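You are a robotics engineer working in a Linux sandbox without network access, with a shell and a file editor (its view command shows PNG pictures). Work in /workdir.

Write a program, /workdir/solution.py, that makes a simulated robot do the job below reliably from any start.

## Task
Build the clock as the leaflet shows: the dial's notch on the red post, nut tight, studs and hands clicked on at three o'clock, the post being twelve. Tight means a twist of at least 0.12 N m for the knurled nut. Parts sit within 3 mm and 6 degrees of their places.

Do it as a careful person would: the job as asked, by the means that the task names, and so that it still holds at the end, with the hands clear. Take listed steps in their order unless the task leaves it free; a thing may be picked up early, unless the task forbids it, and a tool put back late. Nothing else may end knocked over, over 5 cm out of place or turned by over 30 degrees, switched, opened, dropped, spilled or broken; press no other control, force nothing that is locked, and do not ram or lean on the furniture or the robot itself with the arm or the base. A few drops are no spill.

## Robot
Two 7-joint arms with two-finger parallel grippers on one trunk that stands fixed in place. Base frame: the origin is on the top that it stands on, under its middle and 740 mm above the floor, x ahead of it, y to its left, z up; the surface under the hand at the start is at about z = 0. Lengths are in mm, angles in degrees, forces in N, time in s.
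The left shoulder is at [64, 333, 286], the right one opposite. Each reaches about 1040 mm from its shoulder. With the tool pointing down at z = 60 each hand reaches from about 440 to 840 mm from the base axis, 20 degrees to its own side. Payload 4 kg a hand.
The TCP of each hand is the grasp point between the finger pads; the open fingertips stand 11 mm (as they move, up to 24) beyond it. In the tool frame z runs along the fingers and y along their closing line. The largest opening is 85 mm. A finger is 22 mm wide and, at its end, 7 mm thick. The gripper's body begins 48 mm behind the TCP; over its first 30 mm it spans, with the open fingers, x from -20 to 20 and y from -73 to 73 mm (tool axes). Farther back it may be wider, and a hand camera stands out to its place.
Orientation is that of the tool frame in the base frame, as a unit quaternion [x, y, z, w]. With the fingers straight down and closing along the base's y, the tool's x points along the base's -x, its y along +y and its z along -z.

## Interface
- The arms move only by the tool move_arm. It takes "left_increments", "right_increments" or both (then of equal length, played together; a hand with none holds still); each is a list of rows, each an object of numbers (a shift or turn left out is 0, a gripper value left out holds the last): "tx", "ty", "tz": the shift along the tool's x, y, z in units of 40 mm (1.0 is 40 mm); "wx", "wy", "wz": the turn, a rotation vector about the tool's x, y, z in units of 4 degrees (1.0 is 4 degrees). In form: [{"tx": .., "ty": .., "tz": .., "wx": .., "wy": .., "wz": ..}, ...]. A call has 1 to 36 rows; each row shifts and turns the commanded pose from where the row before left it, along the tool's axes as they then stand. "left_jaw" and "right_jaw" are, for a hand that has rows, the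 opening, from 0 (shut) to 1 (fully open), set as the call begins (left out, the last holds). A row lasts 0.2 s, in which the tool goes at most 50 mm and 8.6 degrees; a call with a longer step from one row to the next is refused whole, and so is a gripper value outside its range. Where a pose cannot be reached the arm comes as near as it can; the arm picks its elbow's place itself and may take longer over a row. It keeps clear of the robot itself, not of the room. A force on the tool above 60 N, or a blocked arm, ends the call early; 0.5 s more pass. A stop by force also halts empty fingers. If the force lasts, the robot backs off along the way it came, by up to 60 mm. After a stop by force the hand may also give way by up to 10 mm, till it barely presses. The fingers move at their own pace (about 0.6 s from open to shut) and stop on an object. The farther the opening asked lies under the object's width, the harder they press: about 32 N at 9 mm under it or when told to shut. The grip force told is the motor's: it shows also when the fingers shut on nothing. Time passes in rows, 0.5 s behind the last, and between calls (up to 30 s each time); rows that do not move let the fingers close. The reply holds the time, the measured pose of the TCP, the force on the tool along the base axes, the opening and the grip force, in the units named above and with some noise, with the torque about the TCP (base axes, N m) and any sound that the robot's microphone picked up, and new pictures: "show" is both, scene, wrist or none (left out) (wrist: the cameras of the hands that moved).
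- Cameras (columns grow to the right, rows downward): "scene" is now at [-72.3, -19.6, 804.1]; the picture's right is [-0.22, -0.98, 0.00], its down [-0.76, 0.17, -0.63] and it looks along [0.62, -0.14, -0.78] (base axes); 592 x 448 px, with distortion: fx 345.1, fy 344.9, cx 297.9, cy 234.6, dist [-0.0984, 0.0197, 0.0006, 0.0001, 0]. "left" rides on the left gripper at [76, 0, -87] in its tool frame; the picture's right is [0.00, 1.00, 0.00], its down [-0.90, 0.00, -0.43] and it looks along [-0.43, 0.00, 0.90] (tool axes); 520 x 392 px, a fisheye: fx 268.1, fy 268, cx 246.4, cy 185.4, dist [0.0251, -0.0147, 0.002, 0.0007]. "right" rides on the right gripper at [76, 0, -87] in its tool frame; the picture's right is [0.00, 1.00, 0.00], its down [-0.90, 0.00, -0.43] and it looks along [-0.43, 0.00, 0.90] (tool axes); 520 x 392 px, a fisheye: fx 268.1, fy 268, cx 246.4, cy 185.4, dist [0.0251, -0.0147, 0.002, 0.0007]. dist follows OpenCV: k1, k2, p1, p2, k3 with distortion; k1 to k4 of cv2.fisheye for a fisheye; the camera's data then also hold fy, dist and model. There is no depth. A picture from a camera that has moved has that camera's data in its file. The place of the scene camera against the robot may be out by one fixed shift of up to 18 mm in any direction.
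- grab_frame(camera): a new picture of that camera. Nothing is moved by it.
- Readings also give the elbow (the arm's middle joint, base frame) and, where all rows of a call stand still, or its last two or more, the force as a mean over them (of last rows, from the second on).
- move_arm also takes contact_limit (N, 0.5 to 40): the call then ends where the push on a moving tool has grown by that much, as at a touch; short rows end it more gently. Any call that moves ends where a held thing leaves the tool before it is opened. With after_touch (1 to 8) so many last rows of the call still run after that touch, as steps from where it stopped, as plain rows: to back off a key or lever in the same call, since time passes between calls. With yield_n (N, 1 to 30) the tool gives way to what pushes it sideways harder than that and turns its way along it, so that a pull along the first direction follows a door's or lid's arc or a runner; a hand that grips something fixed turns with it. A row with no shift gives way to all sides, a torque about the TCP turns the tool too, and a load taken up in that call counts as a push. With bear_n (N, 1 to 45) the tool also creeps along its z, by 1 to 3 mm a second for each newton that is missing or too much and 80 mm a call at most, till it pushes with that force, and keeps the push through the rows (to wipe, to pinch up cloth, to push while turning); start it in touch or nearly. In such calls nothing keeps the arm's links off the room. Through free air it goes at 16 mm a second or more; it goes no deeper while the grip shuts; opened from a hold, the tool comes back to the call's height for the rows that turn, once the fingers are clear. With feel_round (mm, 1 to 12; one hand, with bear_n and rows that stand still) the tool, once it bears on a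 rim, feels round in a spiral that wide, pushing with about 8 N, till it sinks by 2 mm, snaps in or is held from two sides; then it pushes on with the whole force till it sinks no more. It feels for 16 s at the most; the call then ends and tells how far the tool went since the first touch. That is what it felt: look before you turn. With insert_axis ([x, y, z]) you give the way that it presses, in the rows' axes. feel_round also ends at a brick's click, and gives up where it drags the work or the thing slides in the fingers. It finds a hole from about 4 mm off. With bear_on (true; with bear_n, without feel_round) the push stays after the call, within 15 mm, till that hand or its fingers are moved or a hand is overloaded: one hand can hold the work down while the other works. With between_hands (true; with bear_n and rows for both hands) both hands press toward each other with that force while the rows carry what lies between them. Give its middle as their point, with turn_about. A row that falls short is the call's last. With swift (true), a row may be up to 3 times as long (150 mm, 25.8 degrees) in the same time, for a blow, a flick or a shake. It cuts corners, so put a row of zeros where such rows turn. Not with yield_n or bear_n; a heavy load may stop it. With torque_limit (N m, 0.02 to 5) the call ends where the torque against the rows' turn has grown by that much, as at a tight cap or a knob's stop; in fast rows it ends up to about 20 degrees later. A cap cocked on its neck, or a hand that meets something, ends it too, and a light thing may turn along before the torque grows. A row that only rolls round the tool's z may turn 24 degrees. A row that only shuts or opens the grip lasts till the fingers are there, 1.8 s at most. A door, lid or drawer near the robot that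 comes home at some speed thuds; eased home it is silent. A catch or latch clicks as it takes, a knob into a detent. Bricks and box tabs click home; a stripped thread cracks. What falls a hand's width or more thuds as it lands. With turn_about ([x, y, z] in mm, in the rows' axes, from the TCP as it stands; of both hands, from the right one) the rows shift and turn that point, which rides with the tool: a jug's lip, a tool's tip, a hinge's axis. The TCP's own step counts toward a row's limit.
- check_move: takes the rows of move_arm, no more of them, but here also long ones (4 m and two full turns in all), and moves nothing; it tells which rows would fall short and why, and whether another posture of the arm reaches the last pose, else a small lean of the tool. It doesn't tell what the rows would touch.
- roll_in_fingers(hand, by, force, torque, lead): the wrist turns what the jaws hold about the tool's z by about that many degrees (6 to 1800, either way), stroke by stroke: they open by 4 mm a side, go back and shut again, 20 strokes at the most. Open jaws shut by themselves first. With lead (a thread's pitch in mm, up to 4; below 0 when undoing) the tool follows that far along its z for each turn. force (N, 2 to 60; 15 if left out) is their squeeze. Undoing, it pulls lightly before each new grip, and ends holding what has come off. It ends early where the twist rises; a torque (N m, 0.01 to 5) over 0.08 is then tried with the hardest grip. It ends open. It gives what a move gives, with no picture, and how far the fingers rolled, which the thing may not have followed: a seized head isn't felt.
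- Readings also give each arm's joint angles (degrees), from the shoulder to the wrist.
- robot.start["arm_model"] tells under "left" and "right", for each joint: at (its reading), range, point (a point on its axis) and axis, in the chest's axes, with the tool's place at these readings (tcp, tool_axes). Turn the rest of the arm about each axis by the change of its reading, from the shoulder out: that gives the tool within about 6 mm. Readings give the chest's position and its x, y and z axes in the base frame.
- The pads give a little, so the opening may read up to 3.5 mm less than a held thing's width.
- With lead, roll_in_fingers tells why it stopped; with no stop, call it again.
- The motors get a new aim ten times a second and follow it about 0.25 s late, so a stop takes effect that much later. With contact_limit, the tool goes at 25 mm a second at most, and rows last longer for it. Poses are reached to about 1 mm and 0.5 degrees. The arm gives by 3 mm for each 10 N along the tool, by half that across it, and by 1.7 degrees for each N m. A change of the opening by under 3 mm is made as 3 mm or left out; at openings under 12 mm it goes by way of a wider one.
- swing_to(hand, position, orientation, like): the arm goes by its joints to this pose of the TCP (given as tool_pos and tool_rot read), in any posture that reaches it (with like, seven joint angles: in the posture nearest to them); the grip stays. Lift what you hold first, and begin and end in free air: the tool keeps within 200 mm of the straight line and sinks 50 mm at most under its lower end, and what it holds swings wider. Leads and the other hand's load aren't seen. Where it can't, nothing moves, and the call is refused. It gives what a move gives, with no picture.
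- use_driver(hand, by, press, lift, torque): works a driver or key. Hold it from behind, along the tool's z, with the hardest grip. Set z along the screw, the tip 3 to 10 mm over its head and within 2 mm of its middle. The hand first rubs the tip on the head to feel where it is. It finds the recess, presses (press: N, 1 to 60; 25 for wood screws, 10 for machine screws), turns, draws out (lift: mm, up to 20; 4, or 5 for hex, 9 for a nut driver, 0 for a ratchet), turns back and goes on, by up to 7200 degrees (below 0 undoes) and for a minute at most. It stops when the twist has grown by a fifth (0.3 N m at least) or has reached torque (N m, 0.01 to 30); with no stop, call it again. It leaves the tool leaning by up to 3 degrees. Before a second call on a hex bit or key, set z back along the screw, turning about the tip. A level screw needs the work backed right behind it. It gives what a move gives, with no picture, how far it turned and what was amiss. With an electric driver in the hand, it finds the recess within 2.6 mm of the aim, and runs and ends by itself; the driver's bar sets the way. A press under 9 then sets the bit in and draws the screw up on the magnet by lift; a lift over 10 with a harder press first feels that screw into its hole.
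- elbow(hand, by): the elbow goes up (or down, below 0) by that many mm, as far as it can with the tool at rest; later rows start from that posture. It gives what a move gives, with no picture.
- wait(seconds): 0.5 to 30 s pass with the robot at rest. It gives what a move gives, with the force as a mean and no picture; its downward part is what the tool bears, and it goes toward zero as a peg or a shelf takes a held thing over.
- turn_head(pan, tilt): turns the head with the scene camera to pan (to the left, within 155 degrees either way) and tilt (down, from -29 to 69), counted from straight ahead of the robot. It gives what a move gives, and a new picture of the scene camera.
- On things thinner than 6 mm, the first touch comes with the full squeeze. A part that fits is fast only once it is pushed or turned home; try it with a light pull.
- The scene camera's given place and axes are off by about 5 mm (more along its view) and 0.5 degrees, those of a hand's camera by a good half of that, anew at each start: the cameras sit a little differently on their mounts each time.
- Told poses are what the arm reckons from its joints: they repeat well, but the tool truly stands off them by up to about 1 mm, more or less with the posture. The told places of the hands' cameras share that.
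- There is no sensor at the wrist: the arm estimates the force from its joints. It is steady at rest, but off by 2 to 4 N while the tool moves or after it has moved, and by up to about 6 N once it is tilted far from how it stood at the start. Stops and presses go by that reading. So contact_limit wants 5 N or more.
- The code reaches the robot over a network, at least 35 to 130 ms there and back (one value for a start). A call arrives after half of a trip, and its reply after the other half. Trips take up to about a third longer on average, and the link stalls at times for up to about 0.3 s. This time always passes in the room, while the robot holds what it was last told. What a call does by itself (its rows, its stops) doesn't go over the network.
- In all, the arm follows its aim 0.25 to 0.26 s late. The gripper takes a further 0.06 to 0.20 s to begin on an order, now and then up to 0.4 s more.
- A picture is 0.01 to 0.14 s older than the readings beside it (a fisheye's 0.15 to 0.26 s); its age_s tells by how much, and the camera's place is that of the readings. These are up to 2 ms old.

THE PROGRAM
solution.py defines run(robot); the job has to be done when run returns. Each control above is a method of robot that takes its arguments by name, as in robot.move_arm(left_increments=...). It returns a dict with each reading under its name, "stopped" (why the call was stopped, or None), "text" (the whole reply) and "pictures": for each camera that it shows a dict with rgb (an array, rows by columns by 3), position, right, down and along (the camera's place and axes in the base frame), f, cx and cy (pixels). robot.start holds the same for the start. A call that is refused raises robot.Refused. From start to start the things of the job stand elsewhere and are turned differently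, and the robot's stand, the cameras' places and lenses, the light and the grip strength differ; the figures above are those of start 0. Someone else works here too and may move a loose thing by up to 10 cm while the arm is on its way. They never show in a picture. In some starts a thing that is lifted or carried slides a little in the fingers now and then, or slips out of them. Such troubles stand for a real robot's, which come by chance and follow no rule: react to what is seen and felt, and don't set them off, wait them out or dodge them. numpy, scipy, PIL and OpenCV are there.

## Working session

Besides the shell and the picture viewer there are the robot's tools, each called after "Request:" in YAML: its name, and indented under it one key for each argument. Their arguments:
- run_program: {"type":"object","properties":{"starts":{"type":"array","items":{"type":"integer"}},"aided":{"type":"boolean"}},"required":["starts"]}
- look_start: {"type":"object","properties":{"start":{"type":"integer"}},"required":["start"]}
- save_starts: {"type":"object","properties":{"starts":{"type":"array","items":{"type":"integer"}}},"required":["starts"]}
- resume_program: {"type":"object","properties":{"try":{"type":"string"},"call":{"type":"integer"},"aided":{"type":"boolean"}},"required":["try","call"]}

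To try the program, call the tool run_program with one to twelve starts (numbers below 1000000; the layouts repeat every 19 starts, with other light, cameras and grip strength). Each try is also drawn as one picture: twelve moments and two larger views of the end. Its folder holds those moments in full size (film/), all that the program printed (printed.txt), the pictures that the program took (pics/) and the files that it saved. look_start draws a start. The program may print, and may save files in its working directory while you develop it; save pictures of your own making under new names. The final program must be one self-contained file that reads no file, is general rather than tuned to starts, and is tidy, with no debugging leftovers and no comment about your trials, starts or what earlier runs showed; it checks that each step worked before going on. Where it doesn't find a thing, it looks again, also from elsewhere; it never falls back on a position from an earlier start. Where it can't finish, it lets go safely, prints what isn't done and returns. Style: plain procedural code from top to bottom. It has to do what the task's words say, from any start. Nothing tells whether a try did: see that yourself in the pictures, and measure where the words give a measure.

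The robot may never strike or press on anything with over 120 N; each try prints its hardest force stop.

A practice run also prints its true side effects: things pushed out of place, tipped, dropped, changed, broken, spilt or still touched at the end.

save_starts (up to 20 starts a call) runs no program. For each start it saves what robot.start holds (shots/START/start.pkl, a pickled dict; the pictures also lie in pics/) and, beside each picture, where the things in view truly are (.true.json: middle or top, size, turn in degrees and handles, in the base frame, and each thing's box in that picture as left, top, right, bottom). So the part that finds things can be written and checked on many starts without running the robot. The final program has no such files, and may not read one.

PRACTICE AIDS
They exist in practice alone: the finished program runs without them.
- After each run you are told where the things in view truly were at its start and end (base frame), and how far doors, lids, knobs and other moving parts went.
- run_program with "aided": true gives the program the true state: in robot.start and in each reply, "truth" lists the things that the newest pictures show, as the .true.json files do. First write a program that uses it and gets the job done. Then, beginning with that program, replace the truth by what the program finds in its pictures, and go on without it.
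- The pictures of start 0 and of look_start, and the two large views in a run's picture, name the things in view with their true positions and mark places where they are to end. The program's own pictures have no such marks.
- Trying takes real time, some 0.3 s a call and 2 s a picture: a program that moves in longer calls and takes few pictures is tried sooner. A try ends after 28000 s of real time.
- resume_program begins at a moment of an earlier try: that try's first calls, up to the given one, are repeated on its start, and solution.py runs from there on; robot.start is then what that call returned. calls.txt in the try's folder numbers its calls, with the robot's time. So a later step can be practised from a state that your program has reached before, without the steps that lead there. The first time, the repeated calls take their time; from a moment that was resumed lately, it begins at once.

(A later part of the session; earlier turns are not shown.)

```bash
cd /workdir && cp sol_074.py solution.py && wc -l src/*.py && cat src/a_core.py
```

```text
  352 src/a_core.py
  130 src/b_fit.py
  145 src/c_jig.py
  267 src/d_find.py
  253 src/e_grasp.py
  271 src/f_dial.py
  271 src/g_steps.py
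   96 src/h_turn.py
   64 src/y_run.py
   46 src/zdev.py
 1895 total
"""Builds the poured wall clock in its jig, in the leaflet's order.

Lengths are in mm, angles in degrees, forces in N. A "place" is [x, y, z, yaw] in the base frame.
"""
from itertools import product

import cv2
import numpy as np
from scipy.ndimage import map_coordinates, uniform_filter1d
from scipy.spatial.transform import Rotation

# The robot.
SHOULDER = np.array([60.0, -330.0, 286.0])      # of the right arm, which does the work
WRIST, REACH = 310.0, 715.0                     # TCP to wrist, and shoulder to wrist at most
POSTURE = [5.0, 20.0, 0.0, 85.0, 0.0, 75.0, 0.0]  # its joint angles with the elbow up and the wrist bent down
CAMERA = np.array([76.0, 0.0, -87.0])           # in the tool's axes
UP, STILL = np.array([0.0, 0.0, 1.0]), np.zeros(3)
TRAVEL_Z = 125.0                                # TCP height at which a held part clears everything on the board

# What is fixed on the board, in the board's axes: middle, half sizes and top.
BOARD, RACK, BAR = (0, 0, 380, 167, 6), (265, -17, 66, 12, 18), (270, -92, 45, 4, 16)
HAND_RESTS = [(204, 61, 31, 7, 18), (214, 116, 41, 7, 18)]
PEDESTAL = (-225, 22, 36)

# The clock in its jig: the height of each part's underside, and the radius of the stud holes and the posts.
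SEAT = {"movement": 36.0, "rubber washer": 52.0, "dial": 55.0, "brass washer": 61.0, "nut": 62.6, "stud": 61.0,
        "hour hand": 71.6, "minute hand": 78.1}
JIG_LEVELS = [14.0, 36.0, 43.0, 52.0, 61.0]     # its plate, its nest, its rim, the movement's top and the dial's
BUSH_TOP, SHAFT_TOP = 70.5, 84.5
DIAL_RADIUS, HOLE_RADIUS, RED_POST_RADIUS = 85.0, 68.75, 82.0

# Everything that the program knows while it runs.
known = {}


class Trouble(Exception):
    """A step that cannot be completed."""


# ---------------------------------------------------------------- geometry

def heading(angle):
    return np.array([np.cos(np.radians(angle)), np.sin(np.radians(angle)), 0.0])


def angle_of(vector):
    return np.degrees(np.arctan2(vector[1], vector[0]))


def wrap(angle, period=360.0):
    return (angle + period / 2) % period - period / 2


def turn(vector):
    """Rotation matrix of a rotation vector in degrees."""
    return Rotation.from_rotvec(vector, degrees=True).as_matrix()


def turn_vector(matrix):
    return Rotation.from_matrix(matrix).as_rotvec(degrees=True)


def at(xy, z):
    return np.array([xy[0], xy[1], z], float)


def apart(a, b):
    return float(np.hypot(a[0] - b[0], a[1] - b[1]))


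def to_base(place, points):
    return np.asarray(points, float) @ turn(UP * place[3]).T + place[:3]


def to_local(place, points):
    return (np.asarray(points, float) - place[:3]) @ turn(UP * place[3])


def downward(yaw, lean=0.0):
    """Tool pointing down, its camera looking along yaw, the fingers leaning that way by lean."""
    return turn(UP * yaw) @ turn([0.0, 180.0 - lean, 0.0])


# ---------------------------------------------------------------- moving the arms

def command(name, **arguments):
    known["reply"] = getattr(known["robot"], name)(**{key: value for key, value in arguments.items() if value is not None})
    heard = str(known["reply"].get("heard", ""))
    known["clicks"] += heard.count("snap") - heard.count("pop")
    if "left the tool" in str(known["reply"]["stopped"]):
        known["lost"] = pose()[0]
    if "on something outside" in str(known["reply"]["stopped"]):
        raise Trouble("the arm has run into something")
    return known["reply"]


def pose(hand="right"):
    reply = known["reply"]
    return np.array(reply[hand + "_tool_pos"], float), Rotation.from_quat(reply[hand + "_tool_rot"]).as_matrix()


def gap(hand="right"):
    return known["reply"][hand + "_finger_gap"]


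def force(hand="right"):
    return np.array(known["reply"][hand + "_ft_force"], float)


def tip_reach(opening):
    """How far the fingertips stand beyond the TCP at this opening."""
    return np.sqrt(57.4 ** 2 - (opening / 2 - 5.4) ** 2) - 33.1


def follow(hand, poses, step=45.0, swing=8.0, still=0, jaw=None, **options):
    """Goes through the poses on straight lines, from the pose last commanded."""
    position, rotation = known["aim"][hand]
    rows = []
    for goal, goal_rotation in poses:
        spin = turn_vector(rotation.T @ goal_rotation)
        rolls_only = np.linalg.norm(goal - position) < 0.01 and np.hypot(*spin[:2]) < 0.01
        count = int(max(np.linalg.norm(goal - position) / step, np.linalg.norm(spin) / (22 if rolls_only else swing))) + 1
        for i in range(count):
            shift = (rotation @ turn(spin * i / count)).T @ (goal - position) / count
            values = np.r_[shift / 40, spin / count / 4]
            rows.append(dict(zip(("tx", "ty", "tz", "wx", "wy", "wz"), map(float, values))))
        position, rotation = np.array(goal, float), goal_rotation
    rows += [{}] * still
    if jaw is not None:
        options[hand + "_jaw"] = float(np.clip(jaw / 85, 0, 1))
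    known["aim"][hand] = position, rotation
    for first in range(0, len(rows), 36):
        reply = command("move_arm", **{hand + "_increments": rows[first:first + 36]}, **options)
        if reply["stopped"]:
            known["aim"][hand] = pose(hand)
            break
    return reply


def move(position, rotation=None, hand="right", **options):
    rotation = known["aim"][hand][1] if rotation is None else rotation
    return follow(hand, [(np.array(position, float), rotation)], **options)


def shift(vector, hand="right", **options):
    return move(known["aim"][hand][0] + vector, None, hand, **options)


def approach(position, rotation, lifts=(14.0, 7.0, 0.0), limit=8):
    """Comes down to a pose in steps, taking out after each what the arm is off. False where it touches on the way."""
    trim = np.zeros(3)
    for number, lift in enumerate(lifts):
        goal = position + lift * UP
        step = 30 if number == 0 else 2.5
        if move(goal + trim, rotation, step=step, contact_limit=limit if number else None)["stopped"]:
            return False
        trim = np.clip(trim + 0.7 * (goal - pose()[0]) / (1 + 0.4 * number), -2, 2)
    return True


def set_jaw(opening):
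    shift(STILL, jaw=opening, still=2)


def yaw_of(rotation):
    return angle_of(rotation[:, 1]) - 90


def bearing(point):
    return angle_of(point[:3] - SHOULDER)


def roll_of(yaw, point):
    """The yaw of a downward tool against its arm; the wrist covers about 15 to 345 of it."""
    return (yaw - bearing(point)) % 360


def roll_now():
    """The tool's roll, with the wrist joint telling which turn of it this is."""
    position, rotation = known["aim"]["right"]
    rough = known["reply"]["right_joint angles"][6] + 170
    return rough + wrap(roll_of(yaw_of(rotation), position) - rough)


def lean_for(point):
    """The lean that a tool at roll 180 needs to work at a far point."""
    return -float(np.clip((apart(point, SHOULDER) - 680) / 4, 0, 45))


def reachable(position, rotation, margin=0):
    """Whether the right arm can take this pose; a tool that leans far has to come in from the left of its arm."""
    wrist = at(position, max(position[2], 100)) - WRIST * rotation[:, 2]
    middle, spread = (180, 165 - margin) if rotation[2, 2] < -0.8 else (90, 35 - margin / 2)
    return np.linalg.norm(wrist - SHOULDER) < REACH - margin and abs(roll_of(yaw_of(rotation), position) - middle) < spread


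def take_posture():
    """Lifts the right hand clear of everything and swings its arm into the working posture."""
    move(at(pose()[0], 370))
    command("swing_to", hand="right", position=[500, -330, 380], orientation=[1, 0, 0, 0], like=POSTURE)
    known["aim"]["right"] = pose()


def travel(position, yaw, lean=0.0, height=TRAVEL_Z, **options):
    """Takes the tool over everything to a new pose, rolling the way that the wrist allows. False where it falls short.

    A tool that leans far is righted before it rolls, so that the wrist doesn't flip over."""
    if known["reply"]["right_joint angles"][5] < 0 and pose()[1][2, 2] < -0.9:
        take_posture()
    start, rotation = known["aim"]["right"]
    rolls = roll_now(), roll_of(yaw, position)
    leans = np.array([np.degrees(np.arctan2(rotation[:, 2] @ heading(yaw_of(rotation)), -rotation[2, 2])), lean])
    if np.any(leans > -50):
        leans[leans < -50] = 0.0
    a, b = at(start, max(start[2], height)), at(position, max(position[2], height))
    poses = [(a, rotation)] if a[2] > start[2] + 1 else []
    parts = int(max(abs(rolls[1] - rolls[0]) / 30, apart(a, b) / 170)) + 1
    for part in np.arange(int(rotation[2, 2] < -0.65), parts + 1) / parts:
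        point = a + (b - a) * part
        poses.append((point, downward(bearing(point) + np.interp(part, [0, 1], rolls), np.interp(part, [0, 1], leans))))
    if leans[1] != lean:
        poses.append((b, downward(yaw, lean)))
    if b[2] > position[2]:
        poses.append((np.array(position, float), downward(yaw, lean)))
    return arrive(poses, **options)


def arrive(poses, still=2, **options):
    """Follows the poses and tells whether the tool got to the last of them."""
    stopped = follow("right", poses, still=still, **options)["stopped"]
    position, rotation = known["aim"]["right"] = pose()
    goal, goal_rotation = poses[-1]
    return not stopped and np.linalg.norm(position - goal) < 6 and np.linalg.norm(turn_vector(rotation.T @ goal_rotation)) < 3


# ---------------------------------------------------------------- the cameras

def view_of(picture, camera):
    axes = np.array([picture["right"], picture["down"], picture["along"]], float).T
    view = dict(picture, camera=camera, axes=Rotation.from_matrix(axes).as_matrix())
    view["image"] = cv2.GaussianBlur(np.asarray(picture["rgb"], np.float32), (0, 0), 0.6)
    view["free"] = np.ones(view["image"].shape[:2], np.uint8)
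    if camera != "scene":
        view["tool"], view["gap"] = pose(camera), gap(camera)
        mask_gripper(view)
    return view


def look(camera="right"):
    return view_of(known["robot"].grab_frame(camera=camera)["pictures"][camera], camera)


def camera_pose(view):
    """The told pose of the camera, corrected by what was measured of its mount."""
    mount = view["mount"] if "mount" in view else known["mount"][view["camera"]]
    return view["position"] + view["axes"] @ mount[:3], view["axes"] @ turn(mount[3:])


def project(view, points):
    origin, axes = camera_pose(view)
    q, k = (np.asarray(points, float) - origin) @ axes, view["dist"]
    radius = np.maximum(np.hypot(q[..., 0], q[..., 1]), 1e-9)
    if view["model"] == "fisheye":
        bent = np.minimum(np.arctan2(radius, q[..., 2]), 1.6)
        bent = bent * np.polyval([k[3], k[2], k[1], k[0], 1], bent ** 2)
    else:
        bent = np.minimum(radius / np.maximum(q[..., 2], 1e-3), 3.0)
        bent = bent * np.polyval([k[1], k[0], 1], bent ** 2)
    scale = bent / radius
    return np.stack([view["f"] * scale * q[..., 0] + view["cx"], view["fy"] * scale * q[..., 1] + view["cy"]], -1)


def mask_gripper(view):
    """Marks the pixels that the gripper and the lens's rim hide."""
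    position, rotation = view["tool"]
    half, tip = view["gap"] / 2, tip_reach(view["gap"])
    hidden = np.zeros_like(view["free"])
    boxes = [(-22, 22, -76, 76, -85, -45)]
    for side in (1, -1):
        boxes.append((-12, 12, side * (half - 1), side * (half + 9), tip - 38, tip + 1))
        boxes.append((-12, 12, side * (half + 5), side * (half + 16), tip - 38, tip - 14))
        boxes.append((-20, 20, side * (half - 1), side * 76, -50, tip - 36))
    for box in boxes:
        corners = np.array(np.meshgrid(*[np.linspace(box[i], box[i + 1], 4) for i in (0, 2, 4)])).reshape(3, -1).T
        hull = cv2.convexHull(np.round(project(view, corners @ rotation.T + position)).astype(np.int32))
        cv2.fillConvexPoly(hidden, hull, 1)
    rows, columns = np.indices(hidden.shape)
    hidden[np.hypot(columns - view["cx"], rows - view["cy"]) > 285] = 1
    view["free"] = 1 - cv2.dilate(hidden, np.ones((7, 7), np.uint8))


def sample(image, pixels):
    return map_coordinates(image, [pixels[..., 1], pixels[..., 0]], order=1, mode="constant")


def top_view(view, image, middle, z, half, scale):
    """An image of this view as seen on the level z from above: rows along y, columns along x."""
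    steps = np.arange(-half, half + scale / 2, scale)
    x, y = np.meshgrid(middle[0] + steps, middle[1] + steps)
    points = np.stack([x, y, np.full_like(x, z)], -1)
    pixels = project(view, points)
    return sample(image, pixels), sample(view["free"].astype(np.float32), pixels) > 0.99, points


def match(view, image, middle, z, reach, scale, pattern, size, yaws=(0,), count=1):
    """The places within reach of a middle where pattern(x, y) lies best on the image, each with how strongly it shows.

    The pattern is +1 where the image should be high and -1 where it should be low, and spreads out by size."""
    top, seen, points = top_view(view, image, middle, z, reach + size, scale)
    near = np.linalg.norm(points - at(middle, z), axis=2) < reach
    steps = np.arange(-int(size / scale), int(size / scale) + 1) * scale
    x, y = np.meshgrid(steps, steps)
    layers = np.dstack([seen, seen * top]).astype(np.float32)
    best, best_yaw = np.full(top.shape, -9.0), np.zeros(top.shape)
    for yaw in yaws:
        c, s, _ = heading(yaw)
        signs = pattern(c * x + s * y, c * y - s * x)
        score, share = 0.0, 1.0
        for sign in (1, -1):
            kernel = (signs == sign).astype(np.float32) / np.sum(signs == sign)
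            weight, total = cv2.split(cv2.filter2D(layers, -1, kernel, borderType=cv2.BORDER_CONSTANT))
            score = score + sign * total / np.maximum(weight, 0.01)
            share = np.minimum(share, weight)
        better = near & (share > 0.55) & (score > best)
        best[better], best_yaw[better] = score[better], yaw
    peaks = []
    for _ in range(count):
        index = np.unravel_index(np.argmax(best), best.shape)
        peaks.append((np.r_[points[index], best_yaw[index]], float(best[index])))
        best[np.linalg.norm(points - points[index], axis=2) < min(size, 30)] = -9.0
    return peaks


def disc(outer, inner=-np.inf):
    """The signed distance from a disc or a ring."""
    return lambda x, y: np.maximum(np.hypot(x, y) - outer, inner - np.hypot(x, y))


def strip(first, last, half_width):
    """The signed distance from a rectangle that lies along x."""
    return lambda x, y: np.maximum(np.maximum(first - x, x - last), np.abs(y) - half_width)


def rimmed(rim, *shapes):
    """The pattern of a thing made of these shapes: +1 on it and -1 on a rim around it."""
    def pattern(x, y):
        distance = np.min([shape(x, y) for shape in shapes], 0)
        return 2 * (distance < 0) - (distance < rim)

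    return pattern
```

```bash
cd /workdir && cat src/b_fit.py src/d_find.py
```

```text
def brightness(view):
    return np.sqrt(view["image"].mean(2) / 255)


def darkness(view):
    return -brightness(view)


def red_light(view):
    return view["image"][..., 0] / 255


def yellowness(view):
    return view["image"] @ [1, 1, -2] / (view["image"].sum(2) + 30)


def brassiness(view):
    """Yellowness with the wood toned down."""
    return 2 * np.clip(yellowness(view), 0, 0.5) ** 2


def gleam(view):
    """High on the well lit top of a brass part, low on its wall."""
    return view["image"] @ [0.5, 0.5, -1] / np.sqrt(255 * np.median(view["image"]) + 1)


def warmth(view):
    """Red over blue, as a logarithm: high on wood and brass, low on the blue board."""
    return np.log((view["image"][..., 0] + 8) / (view["image"][..., 2] + 8))


def woodiness(view):
    return np.clip(warmth(view), -0.3, 0.5)


def redness(view):
    return np.log((view["image"][..., 0] + 8) / (view["image"][..., 1] + 8))


# ---------------------------------------------------------------- fitting outlines to pictures
# An outline has a row for each edge point: x, y, z, the outward direction, and the wall's depth below it.

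def ring(radius, z, wall=0.0, middle=(0.0, 0.0), count=28):
    """A round edge; a radius below zero makes it the edge of a hole."""
    angles = np.arange(count) * 360 / count
    out = np.c_[np.cos(np.radians(angles)), np.sin(np.radians(angles))]
    return np.c_[middle + radius * out, np.full(count, z), angles, np.full(count, wall)]


def path(corners, z, wall=0.0, spacing=4.0):
    """Straight edges through these corners, with the thing on their left."""
    rows = []
    for a, b in zip(np.array(corners[:-1], float), np.array(corners[1:], float)):
        count = max(int(apart(a, b) / spacing), 1)
        rows += [[*(a + (b - a) * (i + 1) / (count + 1)), z, angle_of(b - a) - 90, wall] for i in range(count)]
    return np.array(rows)


def box(half_x, half_y, z, wall=0.0, spacing=4.0):
    return path([(half_x, -half_y), (half_x, half_y), (-half_x, half_y), (-half_x, -half_y), (half_x, -half_y)],
                z, wall, spacing)


def draw(view, outline, place):
    """The pixels of an outline at a place, and the outward direction at each of them.

    A wall that faces the camera shows its foot. Two more values in the place tilt the thing about its own x and y."""
    rotation = turn(UP * place[3]) if len(place) == 4 else turn(UP * place[3]) @ turn([*place[4:6], 0])
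    angles = np.radians(outline[:, 3])
    out = np.c_[np.cos(angles), np.sin(angles), 0 * angles] @ rotation.T
    points = outline[:, :3] @ rotation.T + place[:3]
    facing = np.sum((camera_pose(view)[0] - points) * out, 1) > 0
    points = points - np.outer(facing * outline[:, 4], rotation[:, 2])
    pixels = project(view, points)
    along = project(view, points + 0.1 * np.cross(rotation[:, 2], out)) - pixels
    return pixels, np.c_[-along[:, 1], along[:, 0]] / np.linalg.norm(along, axis=1, keepdims=True)


def contrast(view, image, outline, place):
    """How much higher the image is just inside an outline than just outside it."""
    pixels, out = draw(view, outline, place)
    seen = sample(view["free"].astype(np.float32), pixels) > 0.5
    fall = sample(image, pixels - 1.5 * out) - sample(image, pixels + 1.5 * out)
    return np.sum(fall[seen]) / max(np.sum(seen), len(seen) / 2)


def find_edges(view, image, pixels, out, width):
    """Where the image falls most steeply across an outline: the pixels, the fall, and which ones are in sight."""
    steps = np.arange(-width - 1, width + 1.01, 0.25)
    grid = pixels[:, None] + out[:, None] * steps[:, None]
    values = sample(image, grid)
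    fall = values[:, :-6] - values[:, 6:]
    rows, best = np.arange(len(pixels)), np.clip(fall.argmax(1), 1, fall.shape[1] - 2)
    a, b, c = fall[rows, best - 1], fall[rows, best], fall[rows, best + 1]
    offset = steps[3 + best] + 0.125 * np.clip((a - c) / np.minimum(a - 2 * b + c, -1e-9), -2, 2)
    seen = sample(view["free"].astype(np.float32), grid[:, ::4]).min(1) > 0.5
    return pixels + out * offset[:, None], np.where((b >= a) & (b >= c), b, 0.0), seen


def fit(views, layer, drawing, start, spread, widths, least=0.02):
    """The values for which drawing(view, values) lies on the edges of the views' layer, and the share that does.

    spread says how far each value may be from its start; widths are the pixels searched in each round."""
    values, spread = np.array(start, float), np.array(spread, float)
    images, free, share = [layer(view) for view in views], np.flatnonzero(spread), 0.0
    for width in widths:
        drawn = [drawing(view, values) for view in views]
        found = [find_edges(view, image, *lines, width) for view, image, lines in zip(views, images, drawn)]
        pixels, out = (np.concatenate(part) for part in zip(*drawn))
        edges, fall, seen = (np.concatenate(part) for part in zip(*found))
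        slopes = []
        for index in free:
            moved = values + 0.01 * (np.arange(len(values)) == index)
            change = np.concatenate([drawing(view, moved)[0] for view in views]) - pixels
            slopes.append(np.clip(np.sum(change * out, 1) / 0.01, -30, 30))
        slopes, miss, good = np.array(slopes).T, np.sum((edges - pixels) * out, 1), seen & (fall > least)
        step = np.zeros(len(free))
        for _ in range(5):
            weight = good / np.hypot(1, (miss - slopes @ step) / (0.3 * width)) / 0.6
            step = np.linalg.lstsq(np.r_[slopes * weight[:, None], np.diag(1 / spread[free])],
                                   np.r_[miss * weight, ((start - values) / np.maximum(spread, 1e-9))[free]], rcond=None)[0]
        values[free] += step
        share = np.sum(good & (np.abs(miss - slopes @ step) < 0.7)) / max(np.sum(seen), 0.25 * len(seen))
    return values, float(share)


def fit_place(views, layer, outline, place, spread, widths=(4, 3, 2, 1.5), least=0.02):
    return fit(views, layer, lambda view, values: draw(view, outline, values), place, spread, widths, least)


# ---------------------------------------------------------------- finding the parts

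def hand_outline(tip, widest, half_width):
    """The outline of a clock hand that points along x from its hub."""
    return np.vstack([ring(6, 5.5, 2, count=24)[[4, 5, 6, 7, 8, 16, 17, 18, 19, 20]],
                      path([(-7, 3.2), (-16, 3.2), (-16, -3.2), (-7, -3.2)], 5.5, 2, 2),
                      path([(7, -3.2), (widest, -half_width), (tip, 0), (widest, half_width), (7, 3.2)], 5.5, 2, 3)])


def upturned_movement_outline():
    """The outline of a movement that lies on its shaft and one edge, sloping down along x."""
    corners, tops, depths = [-24.5, -12.6, 12.6, 24.5], [42, 52.6, 24.1, 10.6], [0, 24, 24, 0]
    sides = [[x, side * 27.8, np.interp(x, corners, tops), side * 90, np.interp(x, corners, depths)]
             for side in (1, -1) for x in range(-20, 21, 4)]
    ends = [[corners[end], y, tops[end], way, 0] for end, way in ((3, 0), (0, 180)) for y in range(-24, 25, 4)]
    return np.array(sides + ends)


def end_face(x, radius, height, offsets):
    """Edge points on an end face of a round part that lies along x, its axis at this height."""
    return [[x, y, height + np.sqrt(radius ** 2 - y ** 2), 180 * (x < 0), 2 * np.sqrt(radius ** 2 - y ** 2)] for y in offsets]


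def flanks(radius, height, offsets):
    """Edge points on both sides of a round part that lies along x."""
    return [[x, side * radius, height, side * 90, 0] for side in (1, -1) for x in offsets]


LYING_STUD = np.array(flanks(6, 6, range(-2, 4)) + flanks(1.9, 6, (6, 7, 8)) + end_face(-4, 5, 6, range(-3, 4))
                      + end_face(4, 6, 6, (-4.5, -3.5, 3.5, 4.5)) + end_face(8.8, 2, 6, (-0.5, 0.5)), float)
LYING_NUT = np.array(flanks(7.8, 8, range(-2, 3)) + end_face(-4, 7.8, 8, range(-5, 6)) + end_face(4, 7.8, 8, range(-5, 6)), float)


def part(outline, layer, shapes, length, width, turns=0, tips=(1.5, 3.5), squeeze=9):
    """How a part looks and how it is held.

    length is how far it reaches from its middle, width what the fingers span, turns the angle by which its looks
    repeat; tips are the heights over its underside that the fingertips may go down to."""
    rim = 2.5 + width / 12
    return dict(outline=outline, layer=layer, pattern=rimmed(rim, *shapes), size=length + rim, width=width, turns=turns,
                tips=tips, squeeze=squeeze)


# A part's place is the middle of its underside (of a hand's hub, of a stud's head). A lying stud's pin points along its yaw.
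PARTS = {
    "movement": part(box(27.8, 27.8, 15.6, 15.2), darkness, [strip(-28, 28, 28)], 42, 56, 90, tips=(8.5, 11.5)),
    "upturned movement": part(upturned_movement_outline(), darkness, [strip(-24, 24, 28)], 42, 56, 360, tips=(11.5,)),
    "rubber washer": part(ring(10.8, 2.5, 2.5), darkness, [disc(11, 4.5)], 11, 22, tips=(-3,), squeeze=3),
    "brass washer": part(ring(8.3, 1.6, 1.6), yellowness, [disc(8, 4)], 8, 16, tips=(-3,)),
    "nut": part(ring(7.85, 8, 7.6), yellowness, [disc(7.8, 3.5)], 8, 16),
    "nut top": part(ring(7.6, 7), gleam, [disc(7.8, 3.5)], 8, 16),
    "lying nut": part(LYING_NUT, yellowness, [strip(-4, 4, 8)], 9, 16, 180, tips=(3, 5)),
    "stud": part(ring(5.7, 8, 7.6), yellowness, [disc(6)], 6, 12),
    "pin-up stud": part(ring(6.35, 8, 7.6), yellowness, [disc(6)], 6, 12),
    "lying stud": part(LYING_STUD, yellowness, [strip(-4, 4, 6), strip(4, 9, 2)], 9, 12, 360, tips=(1.5, 3)),
    "hour hand": part(hand_outline(45, 24, 5.5), darkness, [disc(6), strip(-16, 42, 3.5), strip(14, 32, 5)],
                      42, 12, 360, tips=(1.2,)),
    "minute hand": part(hand_outline(64, 35, 4.2), darkness, [disc(6), strip(-16, 58, 3.5)], 58, 12, 360, tips=(1.2,)),
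}
HANDS, WASHERS = ("hour hand", "minute hand"), ("rubber washer", "brass washer")
COLLAR = 3.5                                    # how far a hand's hub stands out under its blade
HUB_POINTS = 10                                 # the first rows of a hand's outline, which lie on its hub
PARTS.update({"propped " + name: PARTS[name] for name in HANDS + WASHERS})
PARTS.update({"upturned " + name: dict(PARTS[name], outline=PARTS[name]["outline"] - [0, 0, COLLAR, 0, 0]) for name in HANDS})


def spot(name, view, middle, z, reach, scale, count=1):
    """The likeliest places of a part that lies at about the height z, each with its score."""
    part = PARTS[name]
    middle_z = np.mean(part["outline"][:, 2] - part["outline"][:, 4] / 2)
    yaws = np.arange(0, part["turns"] or 1, min(250 / part["size"], 10))
    image = brassiness(view) if part["layer"] is yellowness else part["layer"](view)
    peaks = match(view, image, middle, z + middle_z, reach, scale, part["pattern"], part["size"], yaws, count)
    return [(place - [0, 0, middle_z, 0], score) for place, score in peaks]


def measure(name, views, place, play=3.0, shift=3.0):
    """A part's place as these views show it, and the share of its outline that they show there."""
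    part = PARTS[name]
    widths = (7, 4, 3, 2, 2) if name.endswith("movement") else (4, 3, 2, 2)
    spread = [shift, shift, play, 6 * bool(part["turns"]), 3 * play * (not name.endswith("hand")), 3 * play][:len(place)]
    return fit_place(views, part["layer"], part["outline"], place, spread, widths)


def best_of(results):
    """Of these results, the first one whose last entry is highest."""
    return results[int(np.argmax([result[-1] for result in results]))]


def clearest(name, view, places):
    """Of these places, the one where the view shows a part's outline most clearly."""
    image = PARTS[name]["layer"](view)
    return max(places, key=lambda place: contrast(view, image, PARTS[name]["outline"], place))


def locate(name, views, guess):
    """Measures a part near a guess, from a view straight above it and a slanting one.

    The larger parts may lie aslant and cast shadows, so their fit is begun from several places."""
    size, origin = PARTS[name]["size"], camera_pose(views[0])[0]
    place, _ = spot(name, views[0], guess, guess[2], 30 if name.endswith("movement") else 9 + size / 8, 0.3 + size / 100)[0]
    ray, starts = np.r_[(origin - place[:3]) / (origin[2] - place[2]), 0, 0, 0], [np.r_[place, 0, 0]]
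    if name in HANDS:
        starts += [np.r_[place, 0, pitch] for pitch in (8, -8, 18, -18)]
    if name == "movement":
        starts += [np.r_[to_base(place, far * heading(way)), place[3], 0, 0] for far in (7, 14) for way in (0, 90, 180, 270)]
    if name == "upturned movement":
        starts += [np.r_[place[:3], place[3] + way, 0, 0] for way in (90, 180, 270)]
    starts = [clearest(name, views[1], [start + rise * ray for rise in range(-12, 17)]) for start in starts]
    place, share = best_of([measure(name, views, start if size > 30 else start[:4]) for start in starts])
    if name in WASHERS and share < 0.7:
        starts = [np.r_[place, 32 * heading(way)[:2]] for way in range(0, 360, 45)]
        starts = [clearest(name, views[1], [start + rise * ray for rise in range(-8, 11)]) for start in starts]
        leaning = best_of([measure(name, views, start, 5.0) for start in starts])
        if leaning[1] > share + 0.2:
            return leaning
    return place, share


def brass_kinds(view, place):
    """What a brass part may be, by its middle as seen from straight above."""
    def rings(layer, *radii):
        image = layer(view)
        return [sample(image, project(view, to_base(place, ring(radius, 6)[:, :3]))) for radius in radii]

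    middle, face, ground = (np.median(values) for values in rings(yellowness, 1.5, 4.8, 11))
    pin, head, outside = rings(brightness, 1.8, 3.7, 11)
    if middle - ground < 0.75 * (face - ground):
        return ["nut" if pin.mean() < 0.8 * np.median(outside) else "brass washer"]
    shade = pin.mean() / head.mean()
    if head.std() > 0.05 * head.mean() or shade > 1.08:
        return ["lying stud"]
    return ["pin-up stud"] * bool(shade < 0.962) + ["stud"] * bool(shade > 0.936)


def identify(name, views, guess):
    """What lies near a guess, of the parts that look like this one: its kind, its place and its outline's share.

    A hand looks much the same from its other end, so it is tried from there as well."""
    kinds = HANDS if name in HANDS else [name] + ["upturned movement"] * (name == "movement")
    if PARTS[name]["layer"] is yellowness:
        guess = locate(name, views, guess)[0][:4]
        kinds = brass_kinds(views[0], guess)
        kinds += ["lying nut"] * (name == "nut" and kinds != ["nut"])
    found = [(kind, *locate(kind, views, guess)) for kind in kinds]
    if name in HANDS:
        found += [(kind, *locate(kind, views, to_base(place, [0.7 * PARTS[kind]["size"], 0, 0]))) for kind, place, _ in found]
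    return best_of([(kind, place, share) for kind, place, share in found if kind != "movement" or np.hypot(*place[4:]) < 38])


def levels_under(place):
    """The heights of the surfaces that a part may lie on at this place."""
    u, v, _ = to_local(known["board"], place[:3])
    levels = [top for x, y, half_x, half_y, top in [BOARD, RACK, BAR] + HAND_RESTS
              if abs(u - x) < half_x + 4 and abs(v - y) < half_y + 4]
    if abs(u) > BOARD[2] - 4 or abs(v) > BOARD[3] - 4:
        levels.append(0)
    return levels + JIG_LEVELS if apart(place, known["jig"]) < 125 else levels


def how_hand_lies(name, place, views):
    """Tells whether a hand lies on its rest, on its hub, on its back or propped on something.

    On its back, its blade is level with the foot of its hub instead of the top."""
    def drawing(view, values):
        outline = PARTS[name]["outline"].copy()
        outline[:HUB_POINTS, 4] += COLLAR
        outline[HUB_POINTS:, 2] -= values[6]
        return draw(view, outline, values[:6])

    values, _ = fit(views, darkness, drawing, np.r_[place, COLLAR / 2], [3, 3, 3, 6, 0, 9, 5], (3, 2, 2))
    z, pitch = values[2] + 1, values[5] + 1
    level = min(levels_under(place), key=lambda level: abs(level - z))
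    flat = np.r_[place[:2], level, place[3], 0, 0]
    log("  lies", z, pitch, values[6])
    if abs(z - level) > 3.5 or not -3.5 < pitch < 8:
        return "propped " + name, place + [0, 0, 1.4, 0, 0, 1]
    if values[6] > COLLAR / 3:
        return "upturned " + name, flat
    return name, flat if level == HAND_RESTS[0][4] else flat + [0, 0, 0.4, 0, 0, pitch]


def how_it_lies(kind, place, views):
    """A measured part's kind and its place, put level on the surface under it where one fits. A stud may stand on its pin."""
    if kind in HANDS:
        return how_hand_lies(kind, place, views)
    place = np.r_[place, 0, 0][:6]
    if np.hypot(*place[4:]) > (12 if kind in WASHERS else 4.5):
        return "propped " * (kind in WASHERS) + kind, place
    levels, z = levels_under(place), place[2] + 0.8
    level = min(levels + [level + 5 for level in levels if kind == "stud"], key=lambda level: abs(level - z))
    return kind, np.r_[place[:2], level if abs(level - z) < (12 if kind in WASHERS else 3) else z, place[3], 0, 0]


def on_clock(view, place):
    """Whether the line of sight to a place passes through what has been built so far."""
    origin, radius = camera_pose(view)[0], DIAL_RADIUS + 5 if "dial" in known["fitted"] else 45
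    ray = (place[:3] - origin) / (origin[2] - place[2])
    return any(apart(origin + ray * (origin[2] - z), known["jig"]) < radius for z in (50, 70))


def built_in(name, place):
    """Whether what looks like this part at this place belongs to the clock already."""
    x, y, z = to_local(known["jig"], place[:3])
    if name in HANDS:
        off_three = wrap(place[3] - known["jig"][3] + 90, 180)
        return "hour hand" in known["fitted"] and abs(x) < 8 and -60 < y < 25 and abs(off_three) < 15
    seats = [STILL] + [HOLE_RADIUS * heading(way) for way in known["studded"]]
    return PARTS[name]["layer"] is yellowness and z > 45 and any(apart((x, y), seat) < 9 for seat in seats)


def candidates(name, view, clock_too=False):
    """The places in a look-out view that may hold a loose part, the likeliest first."""
    scale = 1.3 + PARTS[name]["size"] / 40
    peaks = [(place, score) for place, score in spot(name, view, view["tool"][0], 10, 270, scale, 12)
             if np.all(np.abs(to_local(known["board"], place[:3])[:2]) < [520, 190]) and not on_clock(view, place)]
    if clock_too:
        z, reach = (61, DIAL_RADIUS) if "dial" in known["fitted"] else (48 if known["fitted"] else 40, 50)
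        peaks += [peak for peak in spot(name, view, known["jig"], z, reach, scale, 8) if not built_in(name, peak[0])]
    fits = [(score, *measure(name, [view], place, 1.0)) for place, score in peaks]
    found = sorted(((score * (0.2 + share), place) for score, place, share in fits), key=lambda entry: -entry[0])
    log("  candidates", name, [(round(m, 2), np.round(to_local(known["board"], p[:3])).tolist()) for m, p in found[:6]])
    return [place for merit, place in found if merit > 0.05]


def close_views(guess):
    """A view from straight above a point and a slanting one; after a missed grasp, from another side."""
    lean, yaw = lean_for(guess), bearing(guess) + (np.clip(roll_now(), 150, 210), 250, 110)[len(known["missed"]) % 3]
    z = max(guess[2] + 70, 120 if apart(guess, known["jig"]) < 230 else 85)
    travel(at(guess, z) - at(downward(yaw, lean) @ CAMERA, 0), yaw, lean, jaw=85)
    above = look()
    travel(at(guess, z), yaw, lean, height=z)
    return above, look()


def next_part():
    """Forgets how the last part went; gives an empty list for hints at where the next one lies."""
    known.update(missed=[], dragged=False, lost=None)
    return []


def guesses(name, hints):
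    """Yields places to look for a part at: round where it left the fingers, the hints, then what the look-outs suggest."""
    lost, known["lost"] = known["lost"], None
    if lost is not None:
        found = candidates(name, look_out(*to_local(known["board"], at(lost, 190))), apart(lost, known["jig"]) < 150)
        yield from sorted([place for place in found if apart(place, lost) < 120][:3], key=lambda place: apart(place, lost))
    yield from hints
    for lookout in LOOKOUTS:
        yield from candidates(name, look_out(*lookout))[:3]
    yield from candidates(name, look_out(*to_local(known["board"], at(known["jig"], 190))), True)[:5]


def find(name, hints=()):
    """Searches for a loose part; gives its kind, its place and the two close views of it."""
    tried = []
    for guess in guesses(name, hints):
        if all(apart(guess, other) > 8 for other in tried):
            tried.append(guess)
            views = close_views(guess)
            kind, place, share = identify(name, views, guess)
            log("  found", kind, place, share)
            fitted = name in ("stud", "minute hand") and built_in(name, place)
            if kind.endswith(name) and share > (0.4 if name == "stud" else 0.45) and not fitted:
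                return (*how_it_lies(kind, place, views), views)
    raise Trouble("the %s is nowhere in sight" % name)
```

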